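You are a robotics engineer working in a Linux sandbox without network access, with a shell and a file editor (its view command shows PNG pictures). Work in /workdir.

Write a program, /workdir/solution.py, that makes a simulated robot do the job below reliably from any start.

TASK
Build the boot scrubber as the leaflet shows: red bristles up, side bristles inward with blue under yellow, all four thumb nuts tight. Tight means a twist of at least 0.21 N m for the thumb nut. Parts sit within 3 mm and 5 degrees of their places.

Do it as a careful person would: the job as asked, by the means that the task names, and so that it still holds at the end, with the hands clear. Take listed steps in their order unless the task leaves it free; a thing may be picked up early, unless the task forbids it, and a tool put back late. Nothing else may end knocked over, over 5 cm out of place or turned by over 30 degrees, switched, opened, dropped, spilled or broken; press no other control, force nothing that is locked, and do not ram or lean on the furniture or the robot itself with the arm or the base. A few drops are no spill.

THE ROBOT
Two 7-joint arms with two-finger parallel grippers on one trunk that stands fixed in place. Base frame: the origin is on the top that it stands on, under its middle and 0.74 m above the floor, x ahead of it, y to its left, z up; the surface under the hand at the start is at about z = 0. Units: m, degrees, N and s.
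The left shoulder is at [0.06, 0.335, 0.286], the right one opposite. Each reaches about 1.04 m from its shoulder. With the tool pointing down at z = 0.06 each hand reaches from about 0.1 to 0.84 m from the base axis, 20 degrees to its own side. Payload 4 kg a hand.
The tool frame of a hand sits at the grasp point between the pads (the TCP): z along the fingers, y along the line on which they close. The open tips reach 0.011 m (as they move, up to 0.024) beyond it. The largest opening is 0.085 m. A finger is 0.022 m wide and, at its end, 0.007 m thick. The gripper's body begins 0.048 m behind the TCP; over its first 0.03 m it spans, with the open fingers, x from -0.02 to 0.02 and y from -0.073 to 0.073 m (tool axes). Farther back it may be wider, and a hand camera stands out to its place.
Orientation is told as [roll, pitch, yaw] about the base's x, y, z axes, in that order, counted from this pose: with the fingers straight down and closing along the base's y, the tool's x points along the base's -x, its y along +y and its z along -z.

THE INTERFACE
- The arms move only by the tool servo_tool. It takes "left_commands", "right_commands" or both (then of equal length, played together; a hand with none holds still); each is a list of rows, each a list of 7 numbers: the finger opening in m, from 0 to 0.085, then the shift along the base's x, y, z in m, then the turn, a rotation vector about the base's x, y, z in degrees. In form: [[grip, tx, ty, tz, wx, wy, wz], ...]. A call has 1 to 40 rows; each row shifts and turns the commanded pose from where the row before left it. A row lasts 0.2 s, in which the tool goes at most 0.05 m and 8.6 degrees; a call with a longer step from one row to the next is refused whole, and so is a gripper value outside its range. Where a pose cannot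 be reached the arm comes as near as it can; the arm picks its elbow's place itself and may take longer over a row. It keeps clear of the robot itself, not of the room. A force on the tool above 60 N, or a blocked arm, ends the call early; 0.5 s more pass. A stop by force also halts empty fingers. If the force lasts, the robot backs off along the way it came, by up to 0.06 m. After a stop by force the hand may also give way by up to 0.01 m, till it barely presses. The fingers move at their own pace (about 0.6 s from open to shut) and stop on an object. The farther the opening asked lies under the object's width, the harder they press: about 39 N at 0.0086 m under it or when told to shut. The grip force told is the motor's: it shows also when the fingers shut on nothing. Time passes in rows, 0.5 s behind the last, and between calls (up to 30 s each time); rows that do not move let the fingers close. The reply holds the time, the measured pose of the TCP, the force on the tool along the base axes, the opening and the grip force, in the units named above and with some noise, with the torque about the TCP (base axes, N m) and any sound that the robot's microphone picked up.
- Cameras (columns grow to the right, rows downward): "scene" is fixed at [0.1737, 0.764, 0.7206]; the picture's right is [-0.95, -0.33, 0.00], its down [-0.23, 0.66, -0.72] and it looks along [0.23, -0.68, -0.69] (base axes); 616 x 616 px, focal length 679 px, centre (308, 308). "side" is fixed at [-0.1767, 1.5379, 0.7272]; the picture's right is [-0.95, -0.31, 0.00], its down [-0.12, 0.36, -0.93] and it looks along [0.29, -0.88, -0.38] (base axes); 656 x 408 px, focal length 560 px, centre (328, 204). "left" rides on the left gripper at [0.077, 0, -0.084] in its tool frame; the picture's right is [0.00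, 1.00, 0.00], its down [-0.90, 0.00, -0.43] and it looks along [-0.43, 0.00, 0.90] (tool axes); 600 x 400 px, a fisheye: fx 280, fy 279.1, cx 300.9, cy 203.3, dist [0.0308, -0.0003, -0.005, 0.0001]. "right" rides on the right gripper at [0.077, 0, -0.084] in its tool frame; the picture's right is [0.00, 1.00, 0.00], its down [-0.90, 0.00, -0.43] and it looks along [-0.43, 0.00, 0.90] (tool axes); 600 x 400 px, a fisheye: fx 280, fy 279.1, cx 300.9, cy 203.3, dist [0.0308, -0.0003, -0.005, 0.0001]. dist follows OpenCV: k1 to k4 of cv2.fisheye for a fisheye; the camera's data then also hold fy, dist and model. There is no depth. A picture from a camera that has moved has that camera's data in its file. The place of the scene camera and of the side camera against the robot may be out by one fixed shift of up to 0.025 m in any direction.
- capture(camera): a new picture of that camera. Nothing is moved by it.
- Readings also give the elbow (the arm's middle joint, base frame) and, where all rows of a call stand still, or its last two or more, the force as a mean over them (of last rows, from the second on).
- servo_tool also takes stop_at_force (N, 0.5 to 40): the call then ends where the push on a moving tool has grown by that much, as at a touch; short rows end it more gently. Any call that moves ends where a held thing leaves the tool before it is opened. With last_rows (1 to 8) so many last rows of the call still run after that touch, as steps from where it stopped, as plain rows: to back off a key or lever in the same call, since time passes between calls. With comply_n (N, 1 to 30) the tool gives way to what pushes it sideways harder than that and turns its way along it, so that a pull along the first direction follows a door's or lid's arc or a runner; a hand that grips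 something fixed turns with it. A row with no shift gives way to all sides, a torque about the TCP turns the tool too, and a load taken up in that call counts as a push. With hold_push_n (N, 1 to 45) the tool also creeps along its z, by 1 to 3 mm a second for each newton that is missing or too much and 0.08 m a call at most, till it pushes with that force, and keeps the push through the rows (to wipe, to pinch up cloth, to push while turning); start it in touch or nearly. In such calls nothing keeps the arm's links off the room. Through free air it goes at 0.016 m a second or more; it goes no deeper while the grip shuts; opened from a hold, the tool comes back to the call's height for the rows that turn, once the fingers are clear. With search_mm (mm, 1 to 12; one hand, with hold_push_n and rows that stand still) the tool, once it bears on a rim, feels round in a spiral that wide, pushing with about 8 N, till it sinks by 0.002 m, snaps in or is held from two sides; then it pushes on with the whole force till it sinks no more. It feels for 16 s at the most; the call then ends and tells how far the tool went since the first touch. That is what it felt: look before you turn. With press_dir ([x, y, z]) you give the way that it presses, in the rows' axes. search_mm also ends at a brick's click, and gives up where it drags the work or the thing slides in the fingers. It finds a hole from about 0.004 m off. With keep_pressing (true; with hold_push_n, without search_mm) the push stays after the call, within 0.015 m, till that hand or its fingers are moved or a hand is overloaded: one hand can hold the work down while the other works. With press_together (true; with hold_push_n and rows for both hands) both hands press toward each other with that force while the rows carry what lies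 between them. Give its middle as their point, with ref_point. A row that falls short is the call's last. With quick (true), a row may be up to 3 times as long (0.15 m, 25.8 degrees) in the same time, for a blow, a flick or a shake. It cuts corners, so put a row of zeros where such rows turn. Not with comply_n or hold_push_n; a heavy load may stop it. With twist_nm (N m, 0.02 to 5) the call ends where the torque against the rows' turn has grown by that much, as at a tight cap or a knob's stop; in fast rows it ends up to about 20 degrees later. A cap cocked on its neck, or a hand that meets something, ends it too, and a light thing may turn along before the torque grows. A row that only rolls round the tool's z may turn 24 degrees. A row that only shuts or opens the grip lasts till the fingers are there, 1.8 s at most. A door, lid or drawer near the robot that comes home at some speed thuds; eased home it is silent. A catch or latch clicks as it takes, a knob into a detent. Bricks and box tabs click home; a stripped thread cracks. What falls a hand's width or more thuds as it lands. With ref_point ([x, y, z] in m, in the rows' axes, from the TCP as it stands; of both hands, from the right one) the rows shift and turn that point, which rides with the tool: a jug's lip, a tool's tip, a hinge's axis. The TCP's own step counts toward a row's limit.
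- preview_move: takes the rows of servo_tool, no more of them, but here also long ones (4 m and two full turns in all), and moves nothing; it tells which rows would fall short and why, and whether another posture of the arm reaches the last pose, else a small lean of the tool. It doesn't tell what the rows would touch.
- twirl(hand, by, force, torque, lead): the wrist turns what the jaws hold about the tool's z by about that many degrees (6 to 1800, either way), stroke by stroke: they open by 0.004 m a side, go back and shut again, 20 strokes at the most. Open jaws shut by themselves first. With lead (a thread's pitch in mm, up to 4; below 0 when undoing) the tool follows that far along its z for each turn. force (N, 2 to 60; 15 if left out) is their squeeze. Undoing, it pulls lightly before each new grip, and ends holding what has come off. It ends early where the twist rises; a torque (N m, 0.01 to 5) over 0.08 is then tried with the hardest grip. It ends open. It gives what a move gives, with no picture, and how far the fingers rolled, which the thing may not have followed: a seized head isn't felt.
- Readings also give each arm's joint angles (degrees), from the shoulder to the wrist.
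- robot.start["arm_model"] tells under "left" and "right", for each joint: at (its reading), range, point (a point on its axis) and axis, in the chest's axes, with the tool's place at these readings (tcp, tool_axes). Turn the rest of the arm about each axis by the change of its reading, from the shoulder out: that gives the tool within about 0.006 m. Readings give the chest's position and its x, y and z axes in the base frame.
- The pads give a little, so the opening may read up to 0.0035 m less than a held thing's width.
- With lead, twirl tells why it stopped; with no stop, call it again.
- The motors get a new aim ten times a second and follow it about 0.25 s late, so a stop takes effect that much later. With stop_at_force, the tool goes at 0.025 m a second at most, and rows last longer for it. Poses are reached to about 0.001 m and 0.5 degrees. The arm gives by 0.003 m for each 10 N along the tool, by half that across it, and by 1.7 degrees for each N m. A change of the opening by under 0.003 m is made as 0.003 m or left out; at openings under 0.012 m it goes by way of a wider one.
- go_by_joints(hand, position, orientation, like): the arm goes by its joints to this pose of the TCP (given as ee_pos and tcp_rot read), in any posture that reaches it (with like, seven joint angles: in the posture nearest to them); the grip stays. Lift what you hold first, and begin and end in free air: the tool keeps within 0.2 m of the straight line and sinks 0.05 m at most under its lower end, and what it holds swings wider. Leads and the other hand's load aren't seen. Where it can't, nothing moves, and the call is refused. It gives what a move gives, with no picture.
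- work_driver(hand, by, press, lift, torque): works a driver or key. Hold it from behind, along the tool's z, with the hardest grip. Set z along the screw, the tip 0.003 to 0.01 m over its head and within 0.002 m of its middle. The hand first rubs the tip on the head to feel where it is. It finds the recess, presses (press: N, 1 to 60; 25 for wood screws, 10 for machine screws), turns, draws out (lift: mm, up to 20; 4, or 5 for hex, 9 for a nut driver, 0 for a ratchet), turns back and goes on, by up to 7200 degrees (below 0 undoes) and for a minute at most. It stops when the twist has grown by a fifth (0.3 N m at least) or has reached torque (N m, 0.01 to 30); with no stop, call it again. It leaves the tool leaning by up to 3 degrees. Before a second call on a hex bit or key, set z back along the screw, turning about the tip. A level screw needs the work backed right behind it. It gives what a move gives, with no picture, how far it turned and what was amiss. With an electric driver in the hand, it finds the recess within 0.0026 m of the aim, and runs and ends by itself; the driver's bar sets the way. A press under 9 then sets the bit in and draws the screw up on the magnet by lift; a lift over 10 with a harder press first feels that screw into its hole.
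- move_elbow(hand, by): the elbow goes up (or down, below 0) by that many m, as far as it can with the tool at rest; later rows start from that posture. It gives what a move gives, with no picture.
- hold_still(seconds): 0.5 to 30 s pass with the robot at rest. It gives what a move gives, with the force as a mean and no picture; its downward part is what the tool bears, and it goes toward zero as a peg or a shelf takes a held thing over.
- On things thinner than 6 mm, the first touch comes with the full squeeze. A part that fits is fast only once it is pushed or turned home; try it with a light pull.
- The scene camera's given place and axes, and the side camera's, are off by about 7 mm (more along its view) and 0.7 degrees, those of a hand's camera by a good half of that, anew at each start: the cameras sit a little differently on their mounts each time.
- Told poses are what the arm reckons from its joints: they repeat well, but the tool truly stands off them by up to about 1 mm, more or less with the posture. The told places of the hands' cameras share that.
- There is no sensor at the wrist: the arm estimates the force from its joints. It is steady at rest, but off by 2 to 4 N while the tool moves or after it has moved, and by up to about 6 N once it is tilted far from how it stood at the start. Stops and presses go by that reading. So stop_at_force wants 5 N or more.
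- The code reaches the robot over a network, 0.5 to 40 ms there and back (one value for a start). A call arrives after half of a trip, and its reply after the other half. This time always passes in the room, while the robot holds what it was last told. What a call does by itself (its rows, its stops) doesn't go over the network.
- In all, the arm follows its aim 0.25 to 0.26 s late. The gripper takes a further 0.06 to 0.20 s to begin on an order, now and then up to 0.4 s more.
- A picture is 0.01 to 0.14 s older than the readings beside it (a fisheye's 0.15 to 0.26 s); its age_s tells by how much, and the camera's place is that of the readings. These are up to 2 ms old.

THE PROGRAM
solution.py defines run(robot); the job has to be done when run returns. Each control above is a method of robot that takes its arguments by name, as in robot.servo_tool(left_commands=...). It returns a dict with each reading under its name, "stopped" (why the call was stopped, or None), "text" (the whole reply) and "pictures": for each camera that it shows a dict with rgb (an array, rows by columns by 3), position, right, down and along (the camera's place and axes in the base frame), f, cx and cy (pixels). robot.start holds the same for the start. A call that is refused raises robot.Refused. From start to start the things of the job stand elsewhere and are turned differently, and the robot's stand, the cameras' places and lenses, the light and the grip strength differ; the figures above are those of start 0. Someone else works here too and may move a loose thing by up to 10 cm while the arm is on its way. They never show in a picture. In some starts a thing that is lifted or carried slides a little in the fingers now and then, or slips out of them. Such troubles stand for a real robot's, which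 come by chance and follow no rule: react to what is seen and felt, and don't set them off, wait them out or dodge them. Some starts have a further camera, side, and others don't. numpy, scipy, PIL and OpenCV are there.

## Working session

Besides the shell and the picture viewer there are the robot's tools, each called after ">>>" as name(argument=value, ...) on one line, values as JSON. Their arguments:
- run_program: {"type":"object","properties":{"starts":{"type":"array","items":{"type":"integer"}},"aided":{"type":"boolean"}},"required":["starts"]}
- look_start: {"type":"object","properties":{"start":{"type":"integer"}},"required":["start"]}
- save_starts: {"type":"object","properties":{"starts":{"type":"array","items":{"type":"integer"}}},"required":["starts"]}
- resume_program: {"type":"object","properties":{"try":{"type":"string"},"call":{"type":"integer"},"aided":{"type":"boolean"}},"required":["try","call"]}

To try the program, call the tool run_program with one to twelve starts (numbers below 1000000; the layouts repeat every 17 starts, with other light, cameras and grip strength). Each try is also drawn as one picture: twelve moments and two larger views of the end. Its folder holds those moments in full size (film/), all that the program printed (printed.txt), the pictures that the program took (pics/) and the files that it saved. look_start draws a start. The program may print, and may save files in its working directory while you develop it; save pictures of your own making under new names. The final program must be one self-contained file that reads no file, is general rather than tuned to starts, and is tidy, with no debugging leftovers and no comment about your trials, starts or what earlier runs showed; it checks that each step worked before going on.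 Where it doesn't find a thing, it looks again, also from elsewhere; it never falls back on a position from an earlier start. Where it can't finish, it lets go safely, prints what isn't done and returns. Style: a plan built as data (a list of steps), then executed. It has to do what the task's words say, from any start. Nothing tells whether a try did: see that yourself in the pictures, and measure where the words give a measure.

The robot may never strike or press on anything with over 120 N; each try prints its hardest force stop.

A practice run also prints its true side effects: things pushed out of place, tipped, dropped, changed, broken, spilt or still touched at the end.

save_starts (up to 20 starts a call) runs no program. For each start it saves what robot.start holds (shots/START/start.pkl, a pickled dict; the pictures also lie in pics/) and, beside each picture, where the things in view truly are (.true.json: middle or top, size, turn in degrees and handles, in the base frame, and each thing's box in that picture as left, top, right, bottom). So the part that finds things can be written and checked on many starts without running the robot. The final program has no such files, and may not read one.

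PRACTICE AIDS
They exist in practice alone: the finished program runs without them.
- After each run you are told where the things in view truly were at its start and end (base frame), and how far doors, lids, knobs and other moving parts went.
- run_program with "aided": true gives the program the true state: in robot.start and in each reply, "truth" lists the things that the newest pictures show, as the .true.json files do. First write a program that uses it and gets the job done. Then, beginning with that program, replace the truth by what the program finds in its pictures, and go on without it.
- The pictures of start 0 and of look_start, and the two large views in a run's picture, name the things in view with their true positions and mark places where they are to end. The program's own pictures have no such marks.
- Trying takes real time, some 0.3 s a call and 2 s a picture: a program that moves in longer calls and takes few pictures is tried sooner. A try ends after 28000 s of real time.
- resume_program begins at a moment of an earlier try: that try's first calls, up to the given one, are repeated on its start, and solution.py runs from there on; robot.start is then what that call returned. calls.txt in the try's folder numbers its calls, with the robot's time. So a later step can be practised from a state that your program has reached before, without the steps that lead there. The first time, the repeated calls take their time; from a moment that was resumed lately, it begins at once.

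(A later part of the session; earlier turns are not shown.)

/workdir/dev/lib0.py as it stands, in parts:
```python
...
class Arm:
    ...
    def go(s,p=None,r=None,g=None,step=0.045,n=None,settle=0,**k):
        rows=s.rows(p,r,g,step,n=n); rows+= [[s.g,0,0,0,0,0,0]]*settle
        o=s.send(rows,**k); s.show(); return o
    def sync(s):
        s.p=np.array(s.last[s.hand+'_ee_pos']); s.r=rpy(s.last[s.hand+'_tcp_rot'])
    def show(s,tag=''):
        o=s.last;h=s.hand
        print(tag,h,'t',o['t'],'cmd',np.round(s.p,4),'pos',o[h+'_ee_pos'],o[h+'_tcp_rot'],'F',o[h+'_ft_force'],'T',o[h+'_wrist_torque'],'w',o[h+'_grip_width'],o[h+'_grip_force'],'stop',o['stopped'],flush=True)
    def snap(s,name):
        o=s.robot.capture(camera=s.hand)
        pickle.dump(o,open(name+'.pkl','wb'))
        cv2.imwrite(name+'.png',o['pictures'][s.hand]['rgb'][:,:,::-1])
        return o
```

View /workdir/dev/a.png

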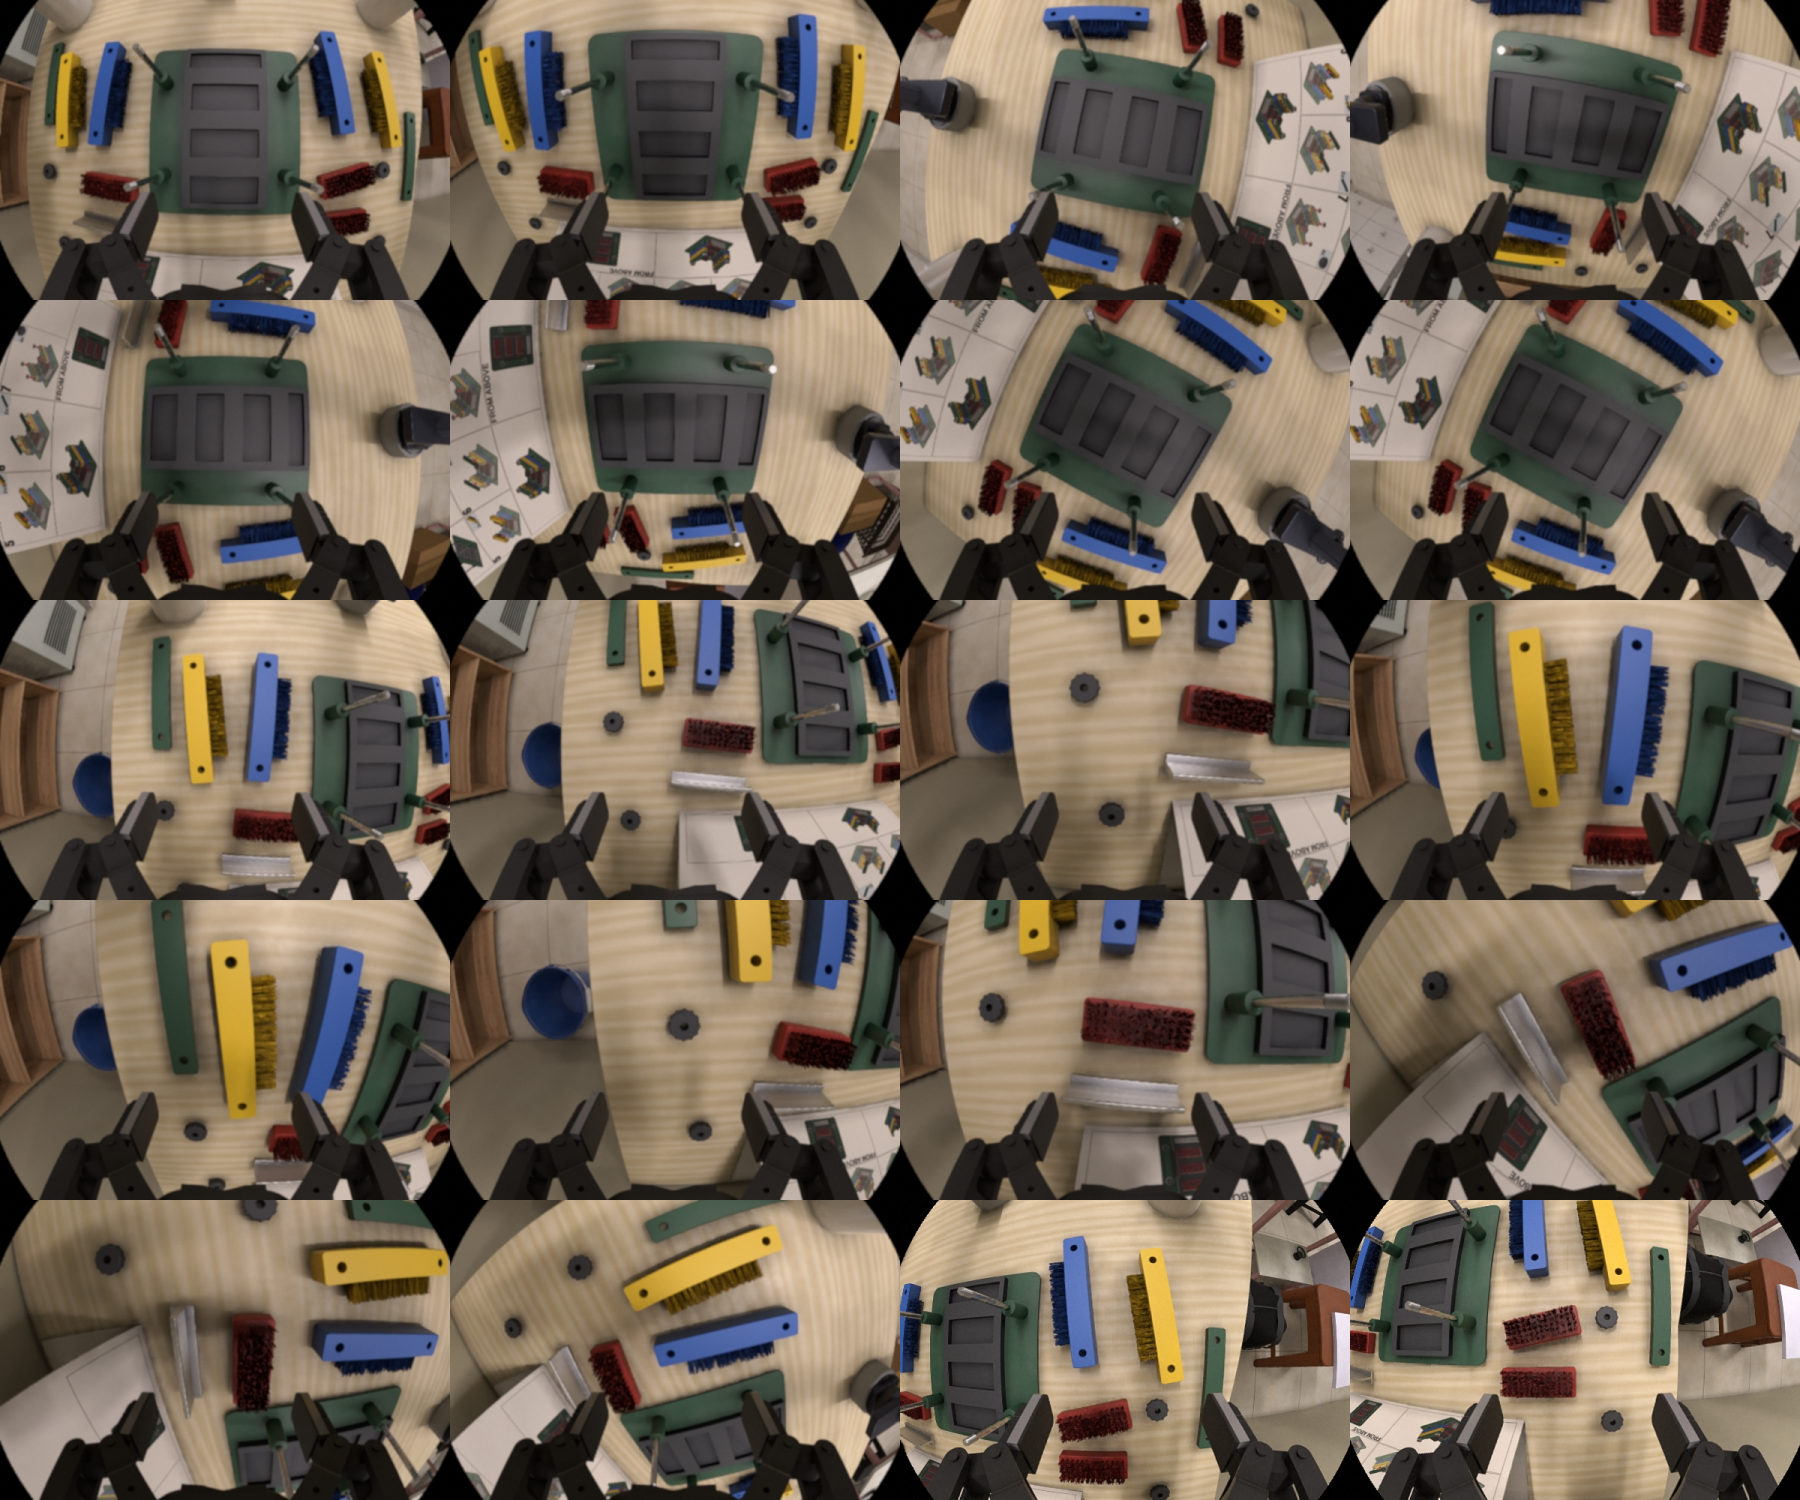

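```bash
cd /workdir; cat > dev/vis0.py <<'E'
import numpy as np, cv2, pickle
from scipy.spatial.transform import Rotation as Rot
from scipy.optimize import least_squares
from scipy.ndimage import map_coordinates
np.set_printoptions(precision=4,suppress=True,linewidth=200)
R0=np.diag([-1.,1.,-1.])
def rpy(r): return Rot.from_euler('xyz',r,degrees=True)
class View:
    def __init__(s,c):
        s.c=c; s.rgb=c['rgb']; s.img=cv2.GaussianBlur(c['rgb'].astype(np.float32),(0,0),0.6)
        M=np.array([c['right'],c['down'],c['along']]).T; u,_,vt=np.linalg.svd(M); s.R0=u@vt; s.p0=np.array(c['position'])
        s.R,s.p=s.R0,s.p0
        s.mask=np.ones(s.rgb.shape[:2],bool)
    def corr(s,d):
        s.R=s.R0@Rot.from_rotvec(d[3:6]).as_matrix(); s.p=s.p0+s.R0@d[:3]
    def proj(s,P):
        q=(P-s.p)@s.R; r=np.hypot(q[...,0],q[...,1])+1e-12; th=np.arctan2(r,q[...,2]); k=s.c['dist']; t2=th*th
        d=th*(1+t2*(k[0]+t2*(k[1]+t2*(k[2]+t2*k[3]))))/r
        return np.stack([s.c['cx']+s.c['f']*d*q[...,0],s.c['cy']+s.c['fy']*d*q[...,1]],-1)
    def rays(s,uv):
        uv=np.asarray(uv,float); x=(uv[...,0]-s.c['cx'])/s.c['f']; y=(uv[...,1]-s.c['cy'])/s.c['fy']; d=np.hypot(x,y)+1e-12; th=d.copy(); k=s.c['dist']
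        for _ in range(8):
            t2=th*th; th=d/(1+t2*(k[0]+t2*(k[1]+t2*(k[2]+t2*k[3]))))
        return np.stack([np.sin(th)*x/d,np.sin(th)*y/d,np.cos(th)],-1)@s.R.T
    def onz(s,uv,z):
        r=s.rays(uv); return s.p+r*((z-s.p[2])/r[...,2])[...,None]
def load(f):
    o=pickle.load(open(f,'rb')); h=list(o['pictures'])[0]; v=View(o['pictures'][h]); v.o=o; v.hand=h; return v
def open_mask():
    m=np.ones((400,600),np.uint8)
    cv2.fillPoly(m,[np.array([(185,238),(220,240),(220,300),(200,360),(210,375),(390,375),(400,360),(385,300),(385,240),(440,238),(490,300),(560,310),(600,400),(0,400),(50,310),(120,300)])],0)
    yy,xx=np.mgrid[:400,:600]; m[np.hypot(xx-301,yy-203)>295]=0
    return m>0
def measure(v,P,T,rng):
    uv=v.proj(P); t=v.proj(P+T*1e-4)-uv; t/=np.linalg.norm(t,axis=1)[:,None]+1e-12; n=np.stack([-t[:,1],t[:,0]],1)
    s=np.arange(-rng-1,rng+1.01,0.5)
    prof=0
    for a in (-1,0,1):
        xy=(uv[:,None]+a*t[:,None]+s[None,:,None]*n[:,None]).astype(np.float32)
        prof=prof+cv2.remap(v.img,xy[...,0],xy[...,1],cv2.INTER_CUBIC)/3
    g=np.linalg.norm(prof[:,2:]-prof[:,:-2],axis=2); s=s[1:-1]
    pk=(g[:,1:-1]>=g[:,2:])&(g[:,1:-1]>g[:,:-2])
    sc=pk*g[:,1:-1]*np.exp(-0.5*(s[1:-1]/(0.6*rng))**2)
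    i=sc.argmax(1)+1; r=np.arange(len(P)); a,b,c=g[r,i-1],g[r,i],g[r,i+1]
    off=s[i]+0.5*np.clip(0.5*(a-c)/np.minimum(a-2*b+c,-1e-6),-1,1)
    iu=np.round(uv).astype(int); ok=(iu[:,0]>3)&(iu[:,0]<596)&(iu[:,1]>3)&(iu[:,1]<396)
    ok[ok]=v.mask[iu[ok,1],iu[ok,0]]
    ok&=(sc.max(1)>0)&(b>5)
    return uv+off[:,None]*n,n,ok,b
def draw(v,P,scale=3,col=(255,0,255),im=None):
    if im is None: im=cv2.resize(v.rgb[:,:,::-1],None,fx=scale,fy=scale,interpolation=cv2.INTER_CUBIC)
    for u in v.proj(P): cv2.circle(im,(int((u[0]+.5)*scale*16-8),int((u[1]+.5)*scale*16-8)),16,col,-1,cv2.LINE_AA,4)
    return im
def tri(obs):
    A=np.zeros((3,3));b=np.zeros(3)
    for v,uv in obs:
        r=v.rays(uv); M=np.eye(3)-np.outer(r,r); A+=M; b+=M@v.p
    return np.linalg.solve(A,b)
E
python3 - <<'E'
from dev.vis0 import *
v=load('runs/003_start0/v2.pkl')
f=lambda x,y:((x+.5)/4-.5+130,(y+.5)/4-.5+10)
c=np.array([0.302,0.044,0])
for n,pts,z in (('plate',[(236,750),(1134,750),(690,1135),(330,168)],0.005),('tray',[(427,750),(944,750),(690,1100),(690,148)],0.018),('p0',[(477,178),(893,178),(473,259),(897,259)],.018),('p1',[(488,353),(884,353),(484,508),(888,508)],.018),('p2',[(480,622),(893,622),(480,790),(893,790)],.018),('p3',[(482,908),(892,908),(484,1070),(888,1068)],.018),('colfoot',[(342,360),(1030,360),(328,895),(1042,895)],0.005),('tip',[(1245,107),(74,988),(1307,987)],.141),('coltop',[(1073,308),(283,915),(1095,912)],.045)):
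    print(n,np.round((v.onz(np.array([f(*p) for p in pts]),z)-c)*1000,1)[:,:2].tolist())
E
```

```text
plate [[30.6, -124.0], [31.1, 125.1], [136.1, 1.5], [-145.6, -106.0]]
tray [[31.3, -65.8], [31.5, 66.8], [122.1, 1.4], [-138.1, 2.1]]
p0 [[-130.0, -57.6], [-130.0, 59.0], [-103.7, -57.3], [-103.7, 58.6]]
p1 [[-75.1, -51.9], [-75.0, 53.7], [-31.7, -51.6], [-31.6, 53.2]]
p2 [[-1.6, -52.1], [-1.4, 53.8], [41.5, -51.9], [41.8, 53.3]]
p3 [[71.8, -51.6], [72.1, 53.2], [114.6, -52.1], [114.4, 53.0]]
colfoot [[-80.6, -96.8], [-80.5, 98.8], [70.4, -97.1], [70.9, 97.9]]
tip [[-79.9, 99.1], [71.8, -96.8], [72.3, 99.0]]
coltop [[-79.7, 98.0], [71.2, -95.6], [71.0, 98.2]]
```

```bash
cd /workdir; cat > dev/fitbase.py <<'E'
from dev.vis0 import *
import sys
D=dict(px=135,py=120,pz=6,pr=12,tx0=-129,tx1=121,ty=64,tz=18,fz=8,a0=-124,a1=-99,ay=56,b0=-72,b1=-30,c0=-1,c1=41,d0=70,d1=112,by=51,sx0=-78,sx1=72,sy=95,cr=11,cz=46,sr=4,sz=141,tr=3.2,ez=5)
def seg(a,b,step=5,m=3):
    a=np.array(a,float);b=np.array(b,float);L=np.linalg.norm(b-a);t=(b-a)/L
    return a,b,t
def model(d,eye):
    P=[];T=[];N=[]
    def line(name,a,b,n):
        a=np.array(a,float);b=np.array(b,float); s=(np.arange(n)+.5)/n
        P.append(a+s[:,None]*(b-a));T.append(np.tile((b-a)/np.linalg.norm(b-a),(n,1)));N.extend([name]*n)
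    def ring(name,c,r,n):
        a=np.arange(n)*2*np.pi/n; P.append(np.array(c)+r*np.stack([np.cos(a),np.sin(a),0*a],1));T.append(np.stack([-np.sin(a),np.cos(a),0*a],1));N.extend([name]*n)
    for s in (-1,1):
        line('plate',(-115,s*d['py'],d['pz']),(115,s*d['py'],d['pz']),30)
        line('plate',(s*d['px'],-100,d['pz']),(s*d['px'],100,d['pz']),30)
        line('tray',(-120,s*d['ty'],d['tz']),(115,s*d['ty'],d['tz']),30)
        line('tray',(d['tx1'] if s>0 else d['tx0'],-58,d['tz']),(d['tx1'] if s>0 else d['tx0'],58,d['tz']),15)
        for k in 'abcd':
            y=d['ay'] if k=='a' else d['by']; x=d[k+('1' if s>0 else '0')]
            line('rim',(x,-47,d['tz']),(x,47,d['tz']),12)
            line('rim',(d[k+'0']+3,s*y,d['tz']),(d[k+'1']-3,s*y,d['tz']),6)
            line('floor',(x,-42,d['fz']),(x,42,d['fz']),12)
        for x in (d['sx0'],d['sx1']):
            c=np.array([x,s*d['sy'],0]); e=eye-c; e[2]=0; dist=np.linalg.norm(e); e/=dist; w=np.array([-e[1],e[0],0])
            ring('ctop',c+[0,0,d['cz']],d['cr'],16)
            ring('tip',c+[0,0,d['sz']],d['tr'],10)
            for k in (-1,1):
                for nm,r,z0,z1,n in (('collar',d['cr'],12,42,6),('stud',d['sr'],60,135,12)):
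                    q=min(r/dist,0.99); o=c+r*(k*w*np.sqrt(1-q*q)+e*q); line(nm,o+[0,0,z0],o+[0,0,z1],n)
    return np.vstack(P)/1000,np.vstack(T),np.array(N)
def Rz(a): return np.array([[np.cos(a),-np.sin(a),0],[np.sin(a),np.cos(a),0],[0,0,1]])
def hidden(P,eye,d,N):
    P=P*1000; h=np.zeros(len(P),bool); r=eye-P
    for x in (d['sx0'],d['sx1']):
        for y in (-d['sy'],d['sy']):
            c=np.array([x,y]); own=np.linalg.norm(P[:,:2]-c,axis=1)<12.5
            t=np.clip(((c-P[:,:2])*r[:,:2]).sum(1)/(r[:,:2]**2).sum(1),0,1); q=P+t[:,None]*r; dd=np.linalg.norm(q[:,:2]-c,axis=1)
            h|=~own&(((dd<14)&(q[:,2]<55))|((dd<7)&(q[:,2]<150)))
            h|=own&(N=='ctop')&(dd<6)&(t>0)
    return h
def run(files,b0,hand,free,use_tcp=False,d=None,per_view=False,verbose=True):
    V=[load(f) for f in files]
    for v in V:
        v.mask=open_mask()
        if use_tcp:
            st=v.o['reading']; Rt=v.R0@np.array([[0,1,0],[-.9029,0,-.4299],[-.4299,0,.9029]]); v.p0=np.array(st[hand+'_ee_pos'])+Rt@[0.077,0,-0.0844]
    d=dict(d or D); x=np.r_[b0[0],b0[1],0,b0[2],np.zeros(6),[d[k]/1000 for k in free]]
    def unpack(x):
        dd=dict(d); dd.update({k:x[10+i]*1000 for i,k in enumerate(free)}); return dd
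    def pts(x,v):
        dd=unpack(x); v.corr(x[4:10]); R=Rz(x[3]); eye=(v.p-x[:3])@R*1000
        P,T,N=model(dd,eye); return P@R.T+x[:3],T@R.T,N,P,eye,dd
    for it,rng in enumerate((10,7,5,3,2,2)):
        obs=[]
        for v in V:
            W,T,N,P,eye,dd=pts(x,v); q,n,ok,g=measure(v,W,T,rng); ok&=~hidden(P,eye,dd,N)
            Pm=P*1000
            inward=np.where(np.abs(T@Rz(x[3])[:,0])>.5,1,0)
            fl=N=='floor'; wall=np.zeros(len(P),bool)
            for k in 'abcd':
                wall|=(np.abs(Pm[:,0]-dd[k+'0'])<1e-3)&(eye[0]>Pm[:,0]+60); wall|=(np.abs(Pm[:,0]-dd[k+'1'])<1e-3)&(eye[0]<Pm[:,0]-60)
            ok&=~fl|wall
            if it<3: ok&=np.isin(N,['plate','tray','stud','collar'])
            ok&=~((N=='plate')&(Pm[:,0]<-130)&(np.abs(Pm[:,1])<75))
            obs.append((q,n,ok,N))
        def res(x,sep=False):
            r=[((v.proj(pts(x,v)[0]) -q)*n).sum(1)[ok] for v,(q,n,ok,N) in zip(V,obs)]
            return r if sep else np.concatenate(r+[(x[10:]-np.array([d[k]/1000 for k in free]))*(2000 if it<2 else 50)])
        x=least_squares(res,x,loss='cauchy',f_scale=max(0.4,rng/5),x_scale=1e-3,max_nfev=15).x
    r=res(x,True); allN=np.concatenate([N[ok] for q,n,ok,N in obs]); ra=np.concatenate(r)
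    print(hand,'tcp' if use_tcp else 'cam','base',x[:3]*1000,np.degrees(x[3]),'cam',x[4:7]*1000,np.degrees(x[7:10]),'med',np.median(np.abs(ra)))
    if verbose:
        print({k:round(float(np.median(np.abs(ra[allN==k]))),2) for k in set(allN)}); print({k:round(float(v),2) for k,v in unpack(x).items() if k in free})
    if per_view:
        for v,(q,n,ok,N) in zip(V,obs):
            f=lambda y:((v.proj(pts(np.r_[x[:4]+y,x[4:]],v)[0]) -q)*n).sum(1)[ok]
            y=least_squares(f,np.zeros(4),loss='cauchy',f_scale=.4,x_scale=1e-3).x; print('   ',np.round(y[:3]*1000,2),np.round(np.degrees(y[3]),2),np.round(np.median(np.abs(f(y))),2))
    return x,V,pts
if __name__=='__main__':
    free=[k for k in D if k not in ('px','py','pr','ez','pz')]
    for s,b in ((0,(0.302,0.044,0)),(3,(0.333,0.003,np.radians(-1)))):
        for h,k0 in (('right',0),('left',26)):
            fs=[f'runs/004_start{s}/v{k0+k}.pkl' for k in (0,1,2,3,4,5,8,9,10,11,12)]
            x,V,pts=run(fs,b,h,free+['pz'])
            if s==0 and h=='right': cv2.imwrite('dev/a.png',draw(V[2],pts(x,V[2])[0],3))
E
time python3 -m dev.fitbase
```

```text
right cam base [302.5735  43.9266   2.1132] -0.2848348791198585 cam [-2.4396  0.81    9.093 ] [-0.3468  0.3258  0.2493] med 0.20214325491276874
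{np.str_('rim'): 0.16, np.str_('floor'): 0.18, np.str_('tip'): 0.34, np.str_('plate'): 0.13, np.str_('tray'): 0.18, np.str_('collar'): 0.32, np.str_('stud'): 0.4, np.str_('ctop'): 0.24}
{'pz': 5.13, 'tx0': -120.92, 'tx1': 113.78, 'ty': 63.87, 'tz': 17.4, 'fz': 16.92, 'a0': -121.01, 'a1': -95.14, 'ay': 55.84, 'b0': -68.09, 'b1': -26.35, 'c0': 2.02, 'c1': 41.4, 'd0': 72.07, 'd1': 110.98, 'by': 50.84, 'sx0': -72.27, 'sx1': 71.79, 'sy': 93.1, 'cr': 10.64, 'cz': 45.57, 'sr': 3.83, 'sz': 139.09, 'tr': 3.07}
left cam base [302.6944  43.774    0.8606] -0.6209633244120373 cam [-1.6737 -1.6413  0.8584] [-0.2086  0.1034  0.6788] med 0.27019700119422885
{np.str_('rim'): 0.19, np.str_('floor'): 0.18, np.str_('tip'): 0.46, np.str_('plate'): 0.17, np.str_('tray'): 0.36, np.str_('collar'): 0.47, np.str_('stud'): 0.51, np.str_('ctop'): 0.34}
{'pz': 5.1, 'tx0': -129.79, 'tx1': 129.22, 'ty': 64.08, 'tz': 17.25, 'fz': 16.96, 'a0': -120.94, 'a1': -95.42, 'ay': 55.96, 'b0': -68.08, 'b1': -26.15, 'c0': 2.07, 'c1': 41.1, 'd0': 72.35, 'd1': 110.47, 'by': 50.98, 'sx0': -72.25, 'sx1': 71.93, 'sy': 93.0, 'cr': 10.69, 'cz': 45.77, 'sr': 3.36, 'sz': 139.5, 'tr': 3.14}
right cam base [332.6577   1.7631   0.5248] -0.3937699810341359 cam [ 0.9313 -3.4346 -6.1171] [-0.0371 -0.0292 -0.3775] med 0.27721965401863885
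{np.str_('rim'): 0.2, np.str_('floor'): 0.31, np.str_('tip'): 0.86, np.str_('plate'): 0.14, np.str_('tray'): 0.33, np.str_('collar'): 0.37, np.str_('stud'): 0.73, np.str_('ctop'): 0.31}
{'pz': 6.68, 'tx0': -129.32, 'tx1': 129.69, 'ty': 63.95, 'tz': 19.14, 'fz': 9.25, 'a0': -120.95, 'a1': -95.26, 'ay': 55.99, 'b0': -67.94, 'b1': -26.11, 'c0': 2.05, 'c1': 40.26, 'd0': 72.37, 'd1': 110.33, 'by': 51.0, 'sx0': -72.11, 'sx1': 71.9, 'sy': 93.06, 'cr': 10.51, 'cz': 46.96, 'sr': 3.49, 'sz': 131.8, 'tr': 4.1}
left cam base [332.4177   3.6277   0.8657] -0.8842515353937086 cam [-0.9795 -1.5956  9.8282] [0.0609 0.1227 0.3738] med 0.18578370184459503
{np.str_('rim'): 0.15, np.str_('floor'): 0.19, np.str_('tip'): 0.35, np.str_('plate'): 0.11, np.str_('tray'): 0.16, np.str_('collar'): 0.29, np.str_('stud'): 0.37, np.str_('ctop'): 0.28}
{'pz': 5.75, 'tx0': -120.77, 'tx1': 113.66, 'ty': 63.75, 'tz': 18.23, 'fz': 9.41, 'a0': -120.71, 'a1': -95.07, 'ay': 55.85, 'b0': -67.85, 'b1': -26.19, 'c0': 1.97, 'c1': 43.57, 'd0': 72.19, 'd1': 113.72, 'by': 50.8, 'sx0': -72.09, 'sx1': 71.82, 'sy': 93.0, 'cr': 10.67, 'cz': 46.4, 'sr': 3.89, 'sz': 139.86, 'tr': 3.01}
real	2m1.924s
user	2m22.998s
sys	0m0.236s
```

View /workdir/dev/a.png

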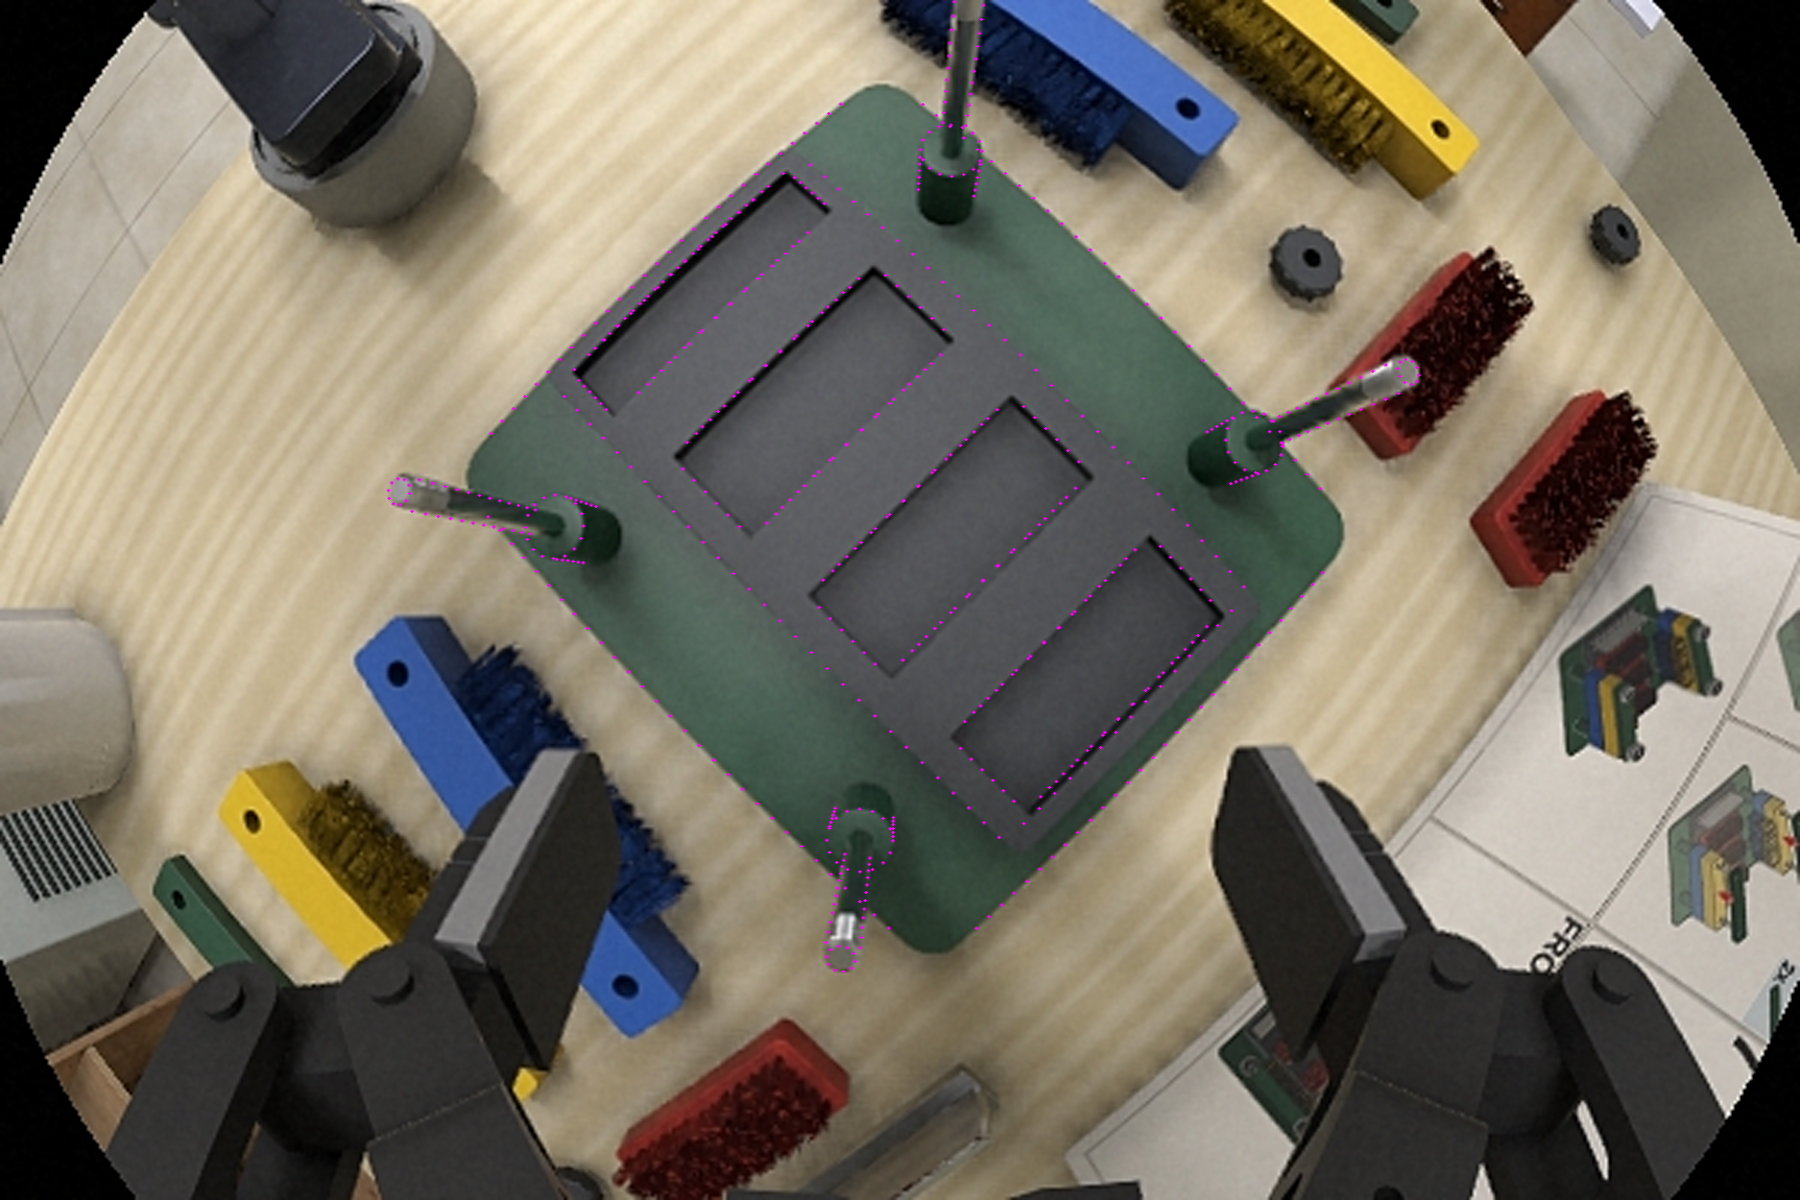

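```bash
cd /workdir; cat > dev/fb2.py <<'E'
from dev.fitbase import *
D.update(pz=6,tx0=-129,tx1=122,ty=64,tz=18,fz=9.5,a0=-121,a1=-95,ay=56,b0=-68,b1=-26,c0=2,c1=44,d0=72,d1=114,by=51,sx0=-72,sx1=72,sy=93,cr=11,cz=46,sr=4,sz=140.5,tr=3.1)
for s,b in ((0,(0.302,0.044,0)),(3,(0.333,0.003,np.radians(-1)))):
    for h,k0 in (('right',0),('left',26)):
        fs=[f'runs/004_start{s}/v{k0+k}.pkl' for k in (0,1,2,3,4,5,8,9,10,11,12)]
        x,V,pts=run(fs,b,h,['pz','tx0','tx1','fz','cz','sz','tr','cr','sr','px','py'],per_view=True)
        x,V,pts=run(fs,b,h,[],use_tcp=True,per_view=True,verbose=False)
E
time python3 -m dev.fb2
```

```text
right cam base [302.4566  43.927    1.382 ] -0.2588858026015151 cam [-2.4346  1.1522  8.9694] [-0.2871  0.3296  0.2218] med 0.20252074560623018
{np.str_('tray'): 0.18, np.str_('rim'): 0.16, np.str_('collar'): 0.31, np.str_('tip'): 0.35, np.str_('floor'): 0.19, np.str_('stud'): 0.42, np.str_('plate'): 0.12, np.str_('ctop'): 0.29}
{'px': 135.18, 'py': 120.08, 'pz': 5.79, 'tx0': -120.93, 'tx1': 114.01, 'fz': 8.78, 'cr': 10.62, 'cz': 46.6, 'sr': 3.8, 'sz': 140.11, 'tr': 3.06}
    [ 0.14 -0.09 -0.09] -0.0 0.15
    [-0.04  0.11 -0.07] 0.01 0.16
    [-0.06  0.03 -0.07] 0.02 0.15
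    [-0.15  0.17  0.32] -0.04 0.16
    [ 0.07 -0.03 -0.02] 0.04 0.15
    [-0.01 -0.03  0.37] -0.03 0.19
    [ 0.05 -0.08  0.29] -0.06 0.14
    [-0.02  0.27 -0.31] 0.03 0.17
    [ 0.1  -0.19  0.23] -0.04 0.2
    [ 0.18  0.09 -0.19] 0.0 0.22
    [-0.15 -0.01 -0.57] 0.02 0.17
right tcp base [302.296   43.7799   1.0912] -0.3802965179654515 cam [-2.4165  1.6195  8.9665] [-0.2633  0.3029  0.3374] med 0.2251859314349577
    [-0.07  0.1  -0.25] 0.01 0.18
    [ 0.12  0.   -0.05] 0.02 0.19
    [ 0.03  0.01 -0.06] 0.02 0.18
    [-0.09  0.17  0.39] -0.03 0.21
    [ 0.08  0.02 -0.29] 0.05 0.19
    [-0.14  0.04  0.13] -0.01 0.22
    [-0.01 -0.07  0.32] -0.09 0.17
    [ 0.1  -0.05 -0.1 ] 0.01 0.2
    [ 0.15 -0.03  0.43] -0.05 0.23
    [ 0.02 -0.01 -0.2 ] 0.03 0.24
    [-0.21 -0.   -0.39] 0.03 0.21
left cam base [302.6549  43.7924   0.1961] -0.3595816168877372 cam [-1.7955 -1.3637  0.9215] [-0.1549  0.1611  0.4247] med 0.2749641708100356
{np.str_('tray'): 0.36, np.str_('rim'): 0.2, np.str_('collar'): 0.41, np.str_('tip'): 0.45, np.str_('floor'): 0.26, np.str_('stud'): 0.56, np.str_('plate'): 0.16, np.str_('ctop'): 0.34}
{'px': 134.99, 'py': 120.01, 'pz': 5.74, 'tx0': -129.74, 'tx1': 129.15, 'fz': 8.84, 'cr': 10.66, 'cz': 46.43, 'sr': 3.42, 'sz': 140.23, 'tr': 3.12}
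    [ 0.08 -0.01 -0.06] -0.01 0.25
    [ 0.1   0.05 -0.47] 0.02 0.2
    [ 0.01  0.03 -0.09] 0.02 0.24
    [0.1  0.05 0.12] -0.03 0.3
    [ 0.04 -0.04  0.03] 0.03 0.22
    [-0.16  0.06  0.19] -0.01 0.28
    [-0.24 -0.19 -0.01] -0.0 0.2
    [0.03 0.07 0.01] -0.01 0.2
    [-0.09 -0.21  0.05] 0.0 0.19
    [-0.1   0.79 -0.01] 0.02 0.17
    [ 0.32 -0.18  0.06] -0.03 0.19
left tcp base [301.7658  43.7491   0.1948] -0.09438751570403899 cam [-2.1148 -1.2291  0.9015] [-0.1904  0.2768  0.1614] med 0.3123323409644012
    [-0.21  0.04 -0.05] -0.02 0.27
    [ 0.13  0.11 -0.34] 0.07 0.24
    [-0.07 -0.06 -0.19] 0.02 0.26
    [0.   0.13 0.15] 0.03 0.27
    [-0.06 -0.2  -0.22] 0.05 0.24
    [0.11 0.13 0.29] 0.01 0.33
    [ 0.02 -0.2  -0.14] -0.05 0.27
    [ 0.04  0.14 -0.11] -0.04 0.24
    [ 0.02 -0.2   0.12] -0.01 0.23
    [-0.19  0.98 -0.07] 0.01 0.25
    [ 0.25 -0.23  0.26] -0.02 0.25
right cam base [332.6371   1.7683   1.6648] -0.4812320273627876 cam [ 0.6988 -3.3555 -6.0803] [-0.0214 -0.0008 -0.2799] med 0.26597611720587205
{np.str_('tray'): 0.33, np.str_('rim'): 0.19, np.str_('collar'): 0.4, np.str_('tip'): 0.47, np.str_('floor'): 0.36, np.str_('stud'): 0.75, np.str_('plate'): 0.14, np.str_('ctop'): 0.32}
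{'px': 134.98, 'py': 119.99, 'pz': 5.57, 'tx0': -129.3, 'tx1': 129.68, 'fz': 8.35, 'cr': 10.5, 'cz': 45.84, 'sr': 3.51, 'sz': 140.1, 'tr': 3.17}
    [-0.12  0.09 -0.1 ] 0.02 0.22
    [0.04 0.09 0.03] 0.01 0.19
    [-0.05  0.05 -0.15] 0.05 0.25
    [ 0.04 -0.04  0.24] -0.04 0.28
    [-0.06  0.07 -0.2 ] 0.06 0.18
    [-0.04 -0.21  0.16] -0.06 0.27
    [0.18 0.25 0.21] -0.05 0.23
    [-0.28 -0.1   0.14] 0.01 0.22
    [0.09 0.06 0.28] 0.0 0.18
    [-0.13 -0.03 -0.59] -0.03 0.29
    [ 0.23 -0.04  0.04] 0.04 0.27
right tcp base [332.9229   1.8545   1.059 ] -0.6015360956138359 cam [ 0.9239 -3.3157 -5.9982] [-0.0545 -0.0356 -0.1592] med 0.30303039564851764
    [ 0.06  0.05 -0.21] -0.02 0.25
    [ 0.07  0.02 -0.13] 0.0 0.22
    [ 0.05  0.06 -0.16] 0.1 0.25
    [-0.07 -0.12  0.05] -0.05 0.27
    [-0.22  0.23 -0.23] 0.01 0.28
    [0.13 0.03 0.36] -0.1 0.29
    [0.13 0.05 0.2 ] -0.12 0.27
    [-0.16 -0.2   0.23] 0.05 0.28
    [-0.09 -0.03  0.18] 0.02 0.28
    [-0.23  0.07 -0.47] 0.05 0.33
    [ 0.1   0.11 -0.04] 0.07 0.26
left cam base [332.3617   3.621    0.8597] -0.8689322063725149 cam [-1.0097 -1.3854  9.5235] [0.0938 0.1295 0.3602] med 0.1871284430155128
{np.str_('tray'): 0.16, np.str_('rim'): 0.15, np.str_('collar'): 0.29, np.str_('tip'): 0.33, np.str_('floor'): 0.23, np.str_('stud'): 0.38, np.str_('plate'): 0.1, np.str_('ctop'): 0.31}
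{'px': 135.18, 'py': 120.14, 'pz': 5.74, 'tx0': -120.94, 'tx1': 113.95, 'fz': 8.98, 'cr': 10.67, 'cz': 46.61, 'sr': 3.88, 'sz': 140.18, 'tr': 3.02}
    [-0.07 -0.08  0.12] 0.01 0.19
    [ 0.04 -0.11  0.02] 0.04 0.17
    [ 0.14 -0.08  0.24] 0.02 0.14
    [-0.04 -0.02  0.09] -0.03 0.17
    [ 0.08 -0.12  0.22] 0.06 0.15
    [-0.13  0.12 -0.09] -0.02 0.2
    [-0.18  0.11 -0.14] -0.05 0.12
    [-0.   -0.03  0.08] -0.0 0.15
    [-0.06  0.09 -0.35] 0.0 0.19
    [ 0.06  0.13 -0.1 ] 0.04 0.18
    [ 0.11 -0.18 -0.27] -0.02 0.16
left tcp base [332.8873   2.8835   1.1107] -0.8924866223353788 cam [-0.9905 -1.1961  9.4255] [0.0771 0.1354 0.3849] med 0.23474383397707366
    [0.17 0.05 0.01] 0.01 0.25
    [-0.06 -0.15 -0.18] 0.04 0.22
    [-0.02 -0.17  0.02] 0.03 0.2
    [0.03 0.14 0.14] -0.0 0.2
    [ 0.18 -0.08  0.15] 0.06 0.21
    [-0.19  0.02 -0.01] -0.01 0.21
    [-0.33  0.17 -0.05] -0.05 0.17
    [ 0.07 -0.09  0.11] 0.01 0.19
    [-0.02 -0.26  0.17] -0.02 0.21
    [ 0.07  0.14 -0.07] 0.05 0.21
    [ 0.07  0.03 -0.25] -0.02 0.17
real	1m38.580s
user	2m2.148s
sys	0m0.379s
```

```bash
cd /workdir; cat dev/lib0.py > solution.py; cat >> solution.py <<'E'
def run(robot):
    R=Arm(robot,'right'); L=Arm(robot,'left')
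    o=robot.preview_move(left_commands=[[0.085,-0.27,-0.06,0,0,0,0],[0.085,0,0,-0.26,0,0,0],[0.085,0,0,0.2,0,0,0],[0.085,0.13,-0.28,0,0,0,0],[0.085,0,0,0,0,0,90]])
    print({k:v for k,v in o.items() if k not in('truth','pictures')})
    o=robot.preview_move(right_commands=[[0.085,0,0,0.02,0,0,0],[0.085,0,0,0,0,0,-90]])
    print({k:v for k,v in o.items() if k not in('truth','pictures')})
    R.go([0.38,0.0,0.26],[0,0,0]); 
    o=robot.go_by_joints(hand='left',position=[0.38,0.30,0.30],orientation=[0,0,0],like=[-10,40,-45,95,30,70,130]); L.last=o; L.sync(); L.show(); print(o['text'])
    L.go([0.38,0.30,0.30],[0,0,-30]); L.go([0.38,0.25,0.3],[0,-20,-90]);L.sync(); print(L.last['text'])
    L.go([0.38,0.17,0.33],[0,-55,-90]);L.sync(); print(L.last['text'])
    k=0
    for yaw,g in ((0,0.085),(-45,0.085),(-90,0.085),(-90,0.05),(-90,0.03),(-90,0.0),(-135,0.0),(-180,0.0)):
        R.go([0.38,0.0,0.26],[0,0,yaw],g,settle=6); o=L.snap(f'g{k}'); o['reading']=R.last; pickle.dump(o,open(f'g{k}.pkl','wb')); R.snap(f'own{k}'); k+=1
    R.go([0.38,0.0,0.26],[0,0,-90]);
    R.go([0.48,-0.33,0.2],[0,0,-90]);
    for g in (0.085,0.06,0.04,0.028,0.015,0.0):
        R.go([0.48,-0.33,0.035],g=g,settle=5); R.sync()
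        o=R.go([0.48,-0.33,0.0],n=35,stop_at_force=6); R.sync(); print(g,o['stopped']); R.last=robot.hold_still(seconds=0.5); R.show()
    print(o['text'])
    R.go([0.48,-0.33,0.2])
E
```

```text
(no output)
```

>>> run_program(starts=[0])

```text
start 0: the program ran to its end; ended at 92 s after 52 calls; force stops 0; side effects: none; picture: runs/005_start0/film.png
truly, at the start (base frame, m): boot scrubber base middle [0.302, 0.044, 0.071], turned -90.0 degrees; red bottom brush middle [0.411, 0.247, 0.02], turned -92.0 degrees; red bottom brush middle [0.429, -0.185, 0.02], turned -94.0 degrees; red bottom brush middle [0.5, 0.261, 0.02], turned -95.0 degrees; mud bar middle [0.487, -0.156, 0.022], turned -93.0 degrees; blue side brush middle [0.2, 0.216, 0.016], turned -87.0 degrees; yellow side brush middle [0.277, 0.313, 0.016], turned -88.0 degrees; clamp rail middle [0.214, 0.387, 0.006], turned -85.0 degrees; blue side brush middle [0.287, -0.136, 0.016], turned 82.0 degrees; yellow side brush middle [0.272, -0.228, 0.016], turned 92.0 degrees; clamp rail middle [0.252, -0.332, 0.006], turned -85.0 degrees; thumb nut middle [0.347, 0.23, 0.008], turned -129.0 degrees; thumb nut middle [0.453, 0.406, 0.008], turned -86.0 degrees; thumb nut middle [0.412, -0.279, 0.008], turned -76.0 degrees; thumb nut middle [0.548, -0.248, 0.008], turned -89.0 degrees; leaflet middle [0.626, 0.106, 0.14], turned -90.0 degrees
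truly, at the end (base frame, m): boot scrubber base middle [0.302, 0.044, 0.071], turned -90.0 degrees; red bottom brush middle [0.411, 0.247, 0.02], turned -92.0 degrees; red bottom brush middle [0.429, -0.185, 0.02], turned -94.0 degrees; red bottom brush middle [0.5, 0.261, 0.02], turned -95.0 degrees; mud bar middle [0.487, -0.156, 0.022], turned -93.0 degrees; blue side brush middle [0.2, 0.216, 0.016], turned -87.0 degrees; yellow side brush middle [0.277, 0.313, 0.016], turned -88.0 degrees; clamp rail middle [0.214, 0.387, 0.006], turned -85.0 degrees; blue side brush middle [0.287, -0.136, 0.016], turned 82.0 degrees; yellow side brush middle [0.272, -0.228, 0.016], turned 92.0 degrees; clamp rail middle [0.252, -0.332, 0.006], turned -85.0 degrees; thumb nut middle [0.347, 0.23, 0.008], turned -129.0 degrees; thumb nut middle [0.453, 0.406, 0.008], turned -86.0 degrees; thumb nut middle [0.412, -0.279, 0.008], turned -76.0 degrees; thumb nut middle [0.548, -0.248, 0.008], turned -89.0 degrees; leaflet middle [0.626, 0.106, 0.14], turned -90.0 degrees
152 0.0 stop None
 right t 83.0 cmd [ 0.48 -0.33  0.  ] pos [0.4799, -0.3301, 0.0245] [0.0, 0.0, -90.0] F [0.1, -1.2, 1.3] T [0.1, 0.03, -0.01] w 0.0152 0.1 stop stopped in row 14 (right hand): the force on the tool changed by as much as was asked; the commanded pose now lies on the row's line, as far along as the tool got
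0.015 stopped in row 14 (right hand): the force on the tool changed by as much as was asked; the commanded pose now lies on the row's line, as far along as the tool got
 right t 84.0 cmd [ 0.4799 -0.3301  0.0245] pos [0.4799, -0.3301, 0.0245] [0.0, 0.0, -90.0] F [0.1, -1.3, 1.1] T [0.11, 0.02, -0.01] w 0.0152 0.1 stop None
 right t 85.7 cmd [ 0.48  -0.33   0.035] pos [0.4797, -0.3297, 0.035] [0.0, 0.0, -90.0] F [-0.2, 0.1, -0.2] T [-0.16, 0.1, -0.05] w 0.0 29.2 stop None
 right t 89.3 cmd [ 0.48 -0.33  0.  ] pos [0.4801, -0.3298, 0.0244] [0.0, 0.0, -90.0] F [0.0, -1.4, -0.3] T [0.16, 0.07, 0.02] w 0.0 28.8 stop stopped in row 15 (right hand): the force on the tool changed by as much as was asked; the commanded pose now lies on the row's line, as far along as the tool got
0.0 stopped in row 15 (right hand): the force on the tool changed by as much as was asked; the commanded pose now lies on the row's line, as far along as the tool got
 right t 90.3 cmd [ 0.4801 -0.3298  0.0244] pos [0.48, -0.3298, 0.0244] [0.0, 0.0, -90.0] F [-0.2, -1.4, -0.6] T [0.16, 0.1, 0.03] w 0.0 28.9 stop None
t: 89.3
left_ee_pos: [0.3814, 0.1711, 0.3308]
left_tcp_rot: [-0.3, -54.8, -90.3]
left_ft_force: [-0.7, 0.2, -0.6]
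left_wrist_torque: [-0.07, -0.3, 0.01]
left_grip_width: 0.0853
left_grip_force: 0.1
left_joint angles: [-29.8, 98.8, -158.8, 114.6, 64.1, 99.9, 175.4]
left_elbow: [0.4119, 0.5521, 0.223]
right_ee_pos: [0.4801, -0.3298, 0.0244]
right_tcp_rot: [0.0, 0.0, -90.0]
right_ft_force: [0.0, -1.4, -0.3]
right_wrist_torque: [0.16, 0.07, 0.02]
right_grip_width: 0.0
right_grip_force: 28.8
right_joint angles: [9.7, 40.1, 14.2, 111.9, -18.3, 30.1, 107.1]
right_elbow: [0.3289, -0.29, 0.6071]
right joints allow a turn about the tool's z of: [330.0, -150.0]
chest position: [0.0001, -0.0002, 0.286]
chest axes: [[1.0, 0.0, 0.0], [0.0, 1.0, 0.0], [0.0, 0.0, 1.0]]
stopped in row 15 (right hand): the force on the tool changed by as much as was asked; the commanded pose now lies on the row's line, as far along as the tool got
 right t 91.6 cmd [ 0.48 -0.33  0.2 ] pos [0.4797, -0.3303, 0.2004] [0.2, 0.0, -90.0] F [0.3, -0.8, -0.7] T [0.14, 0.2, 0.14] w 0.0 28.4 stop None
```

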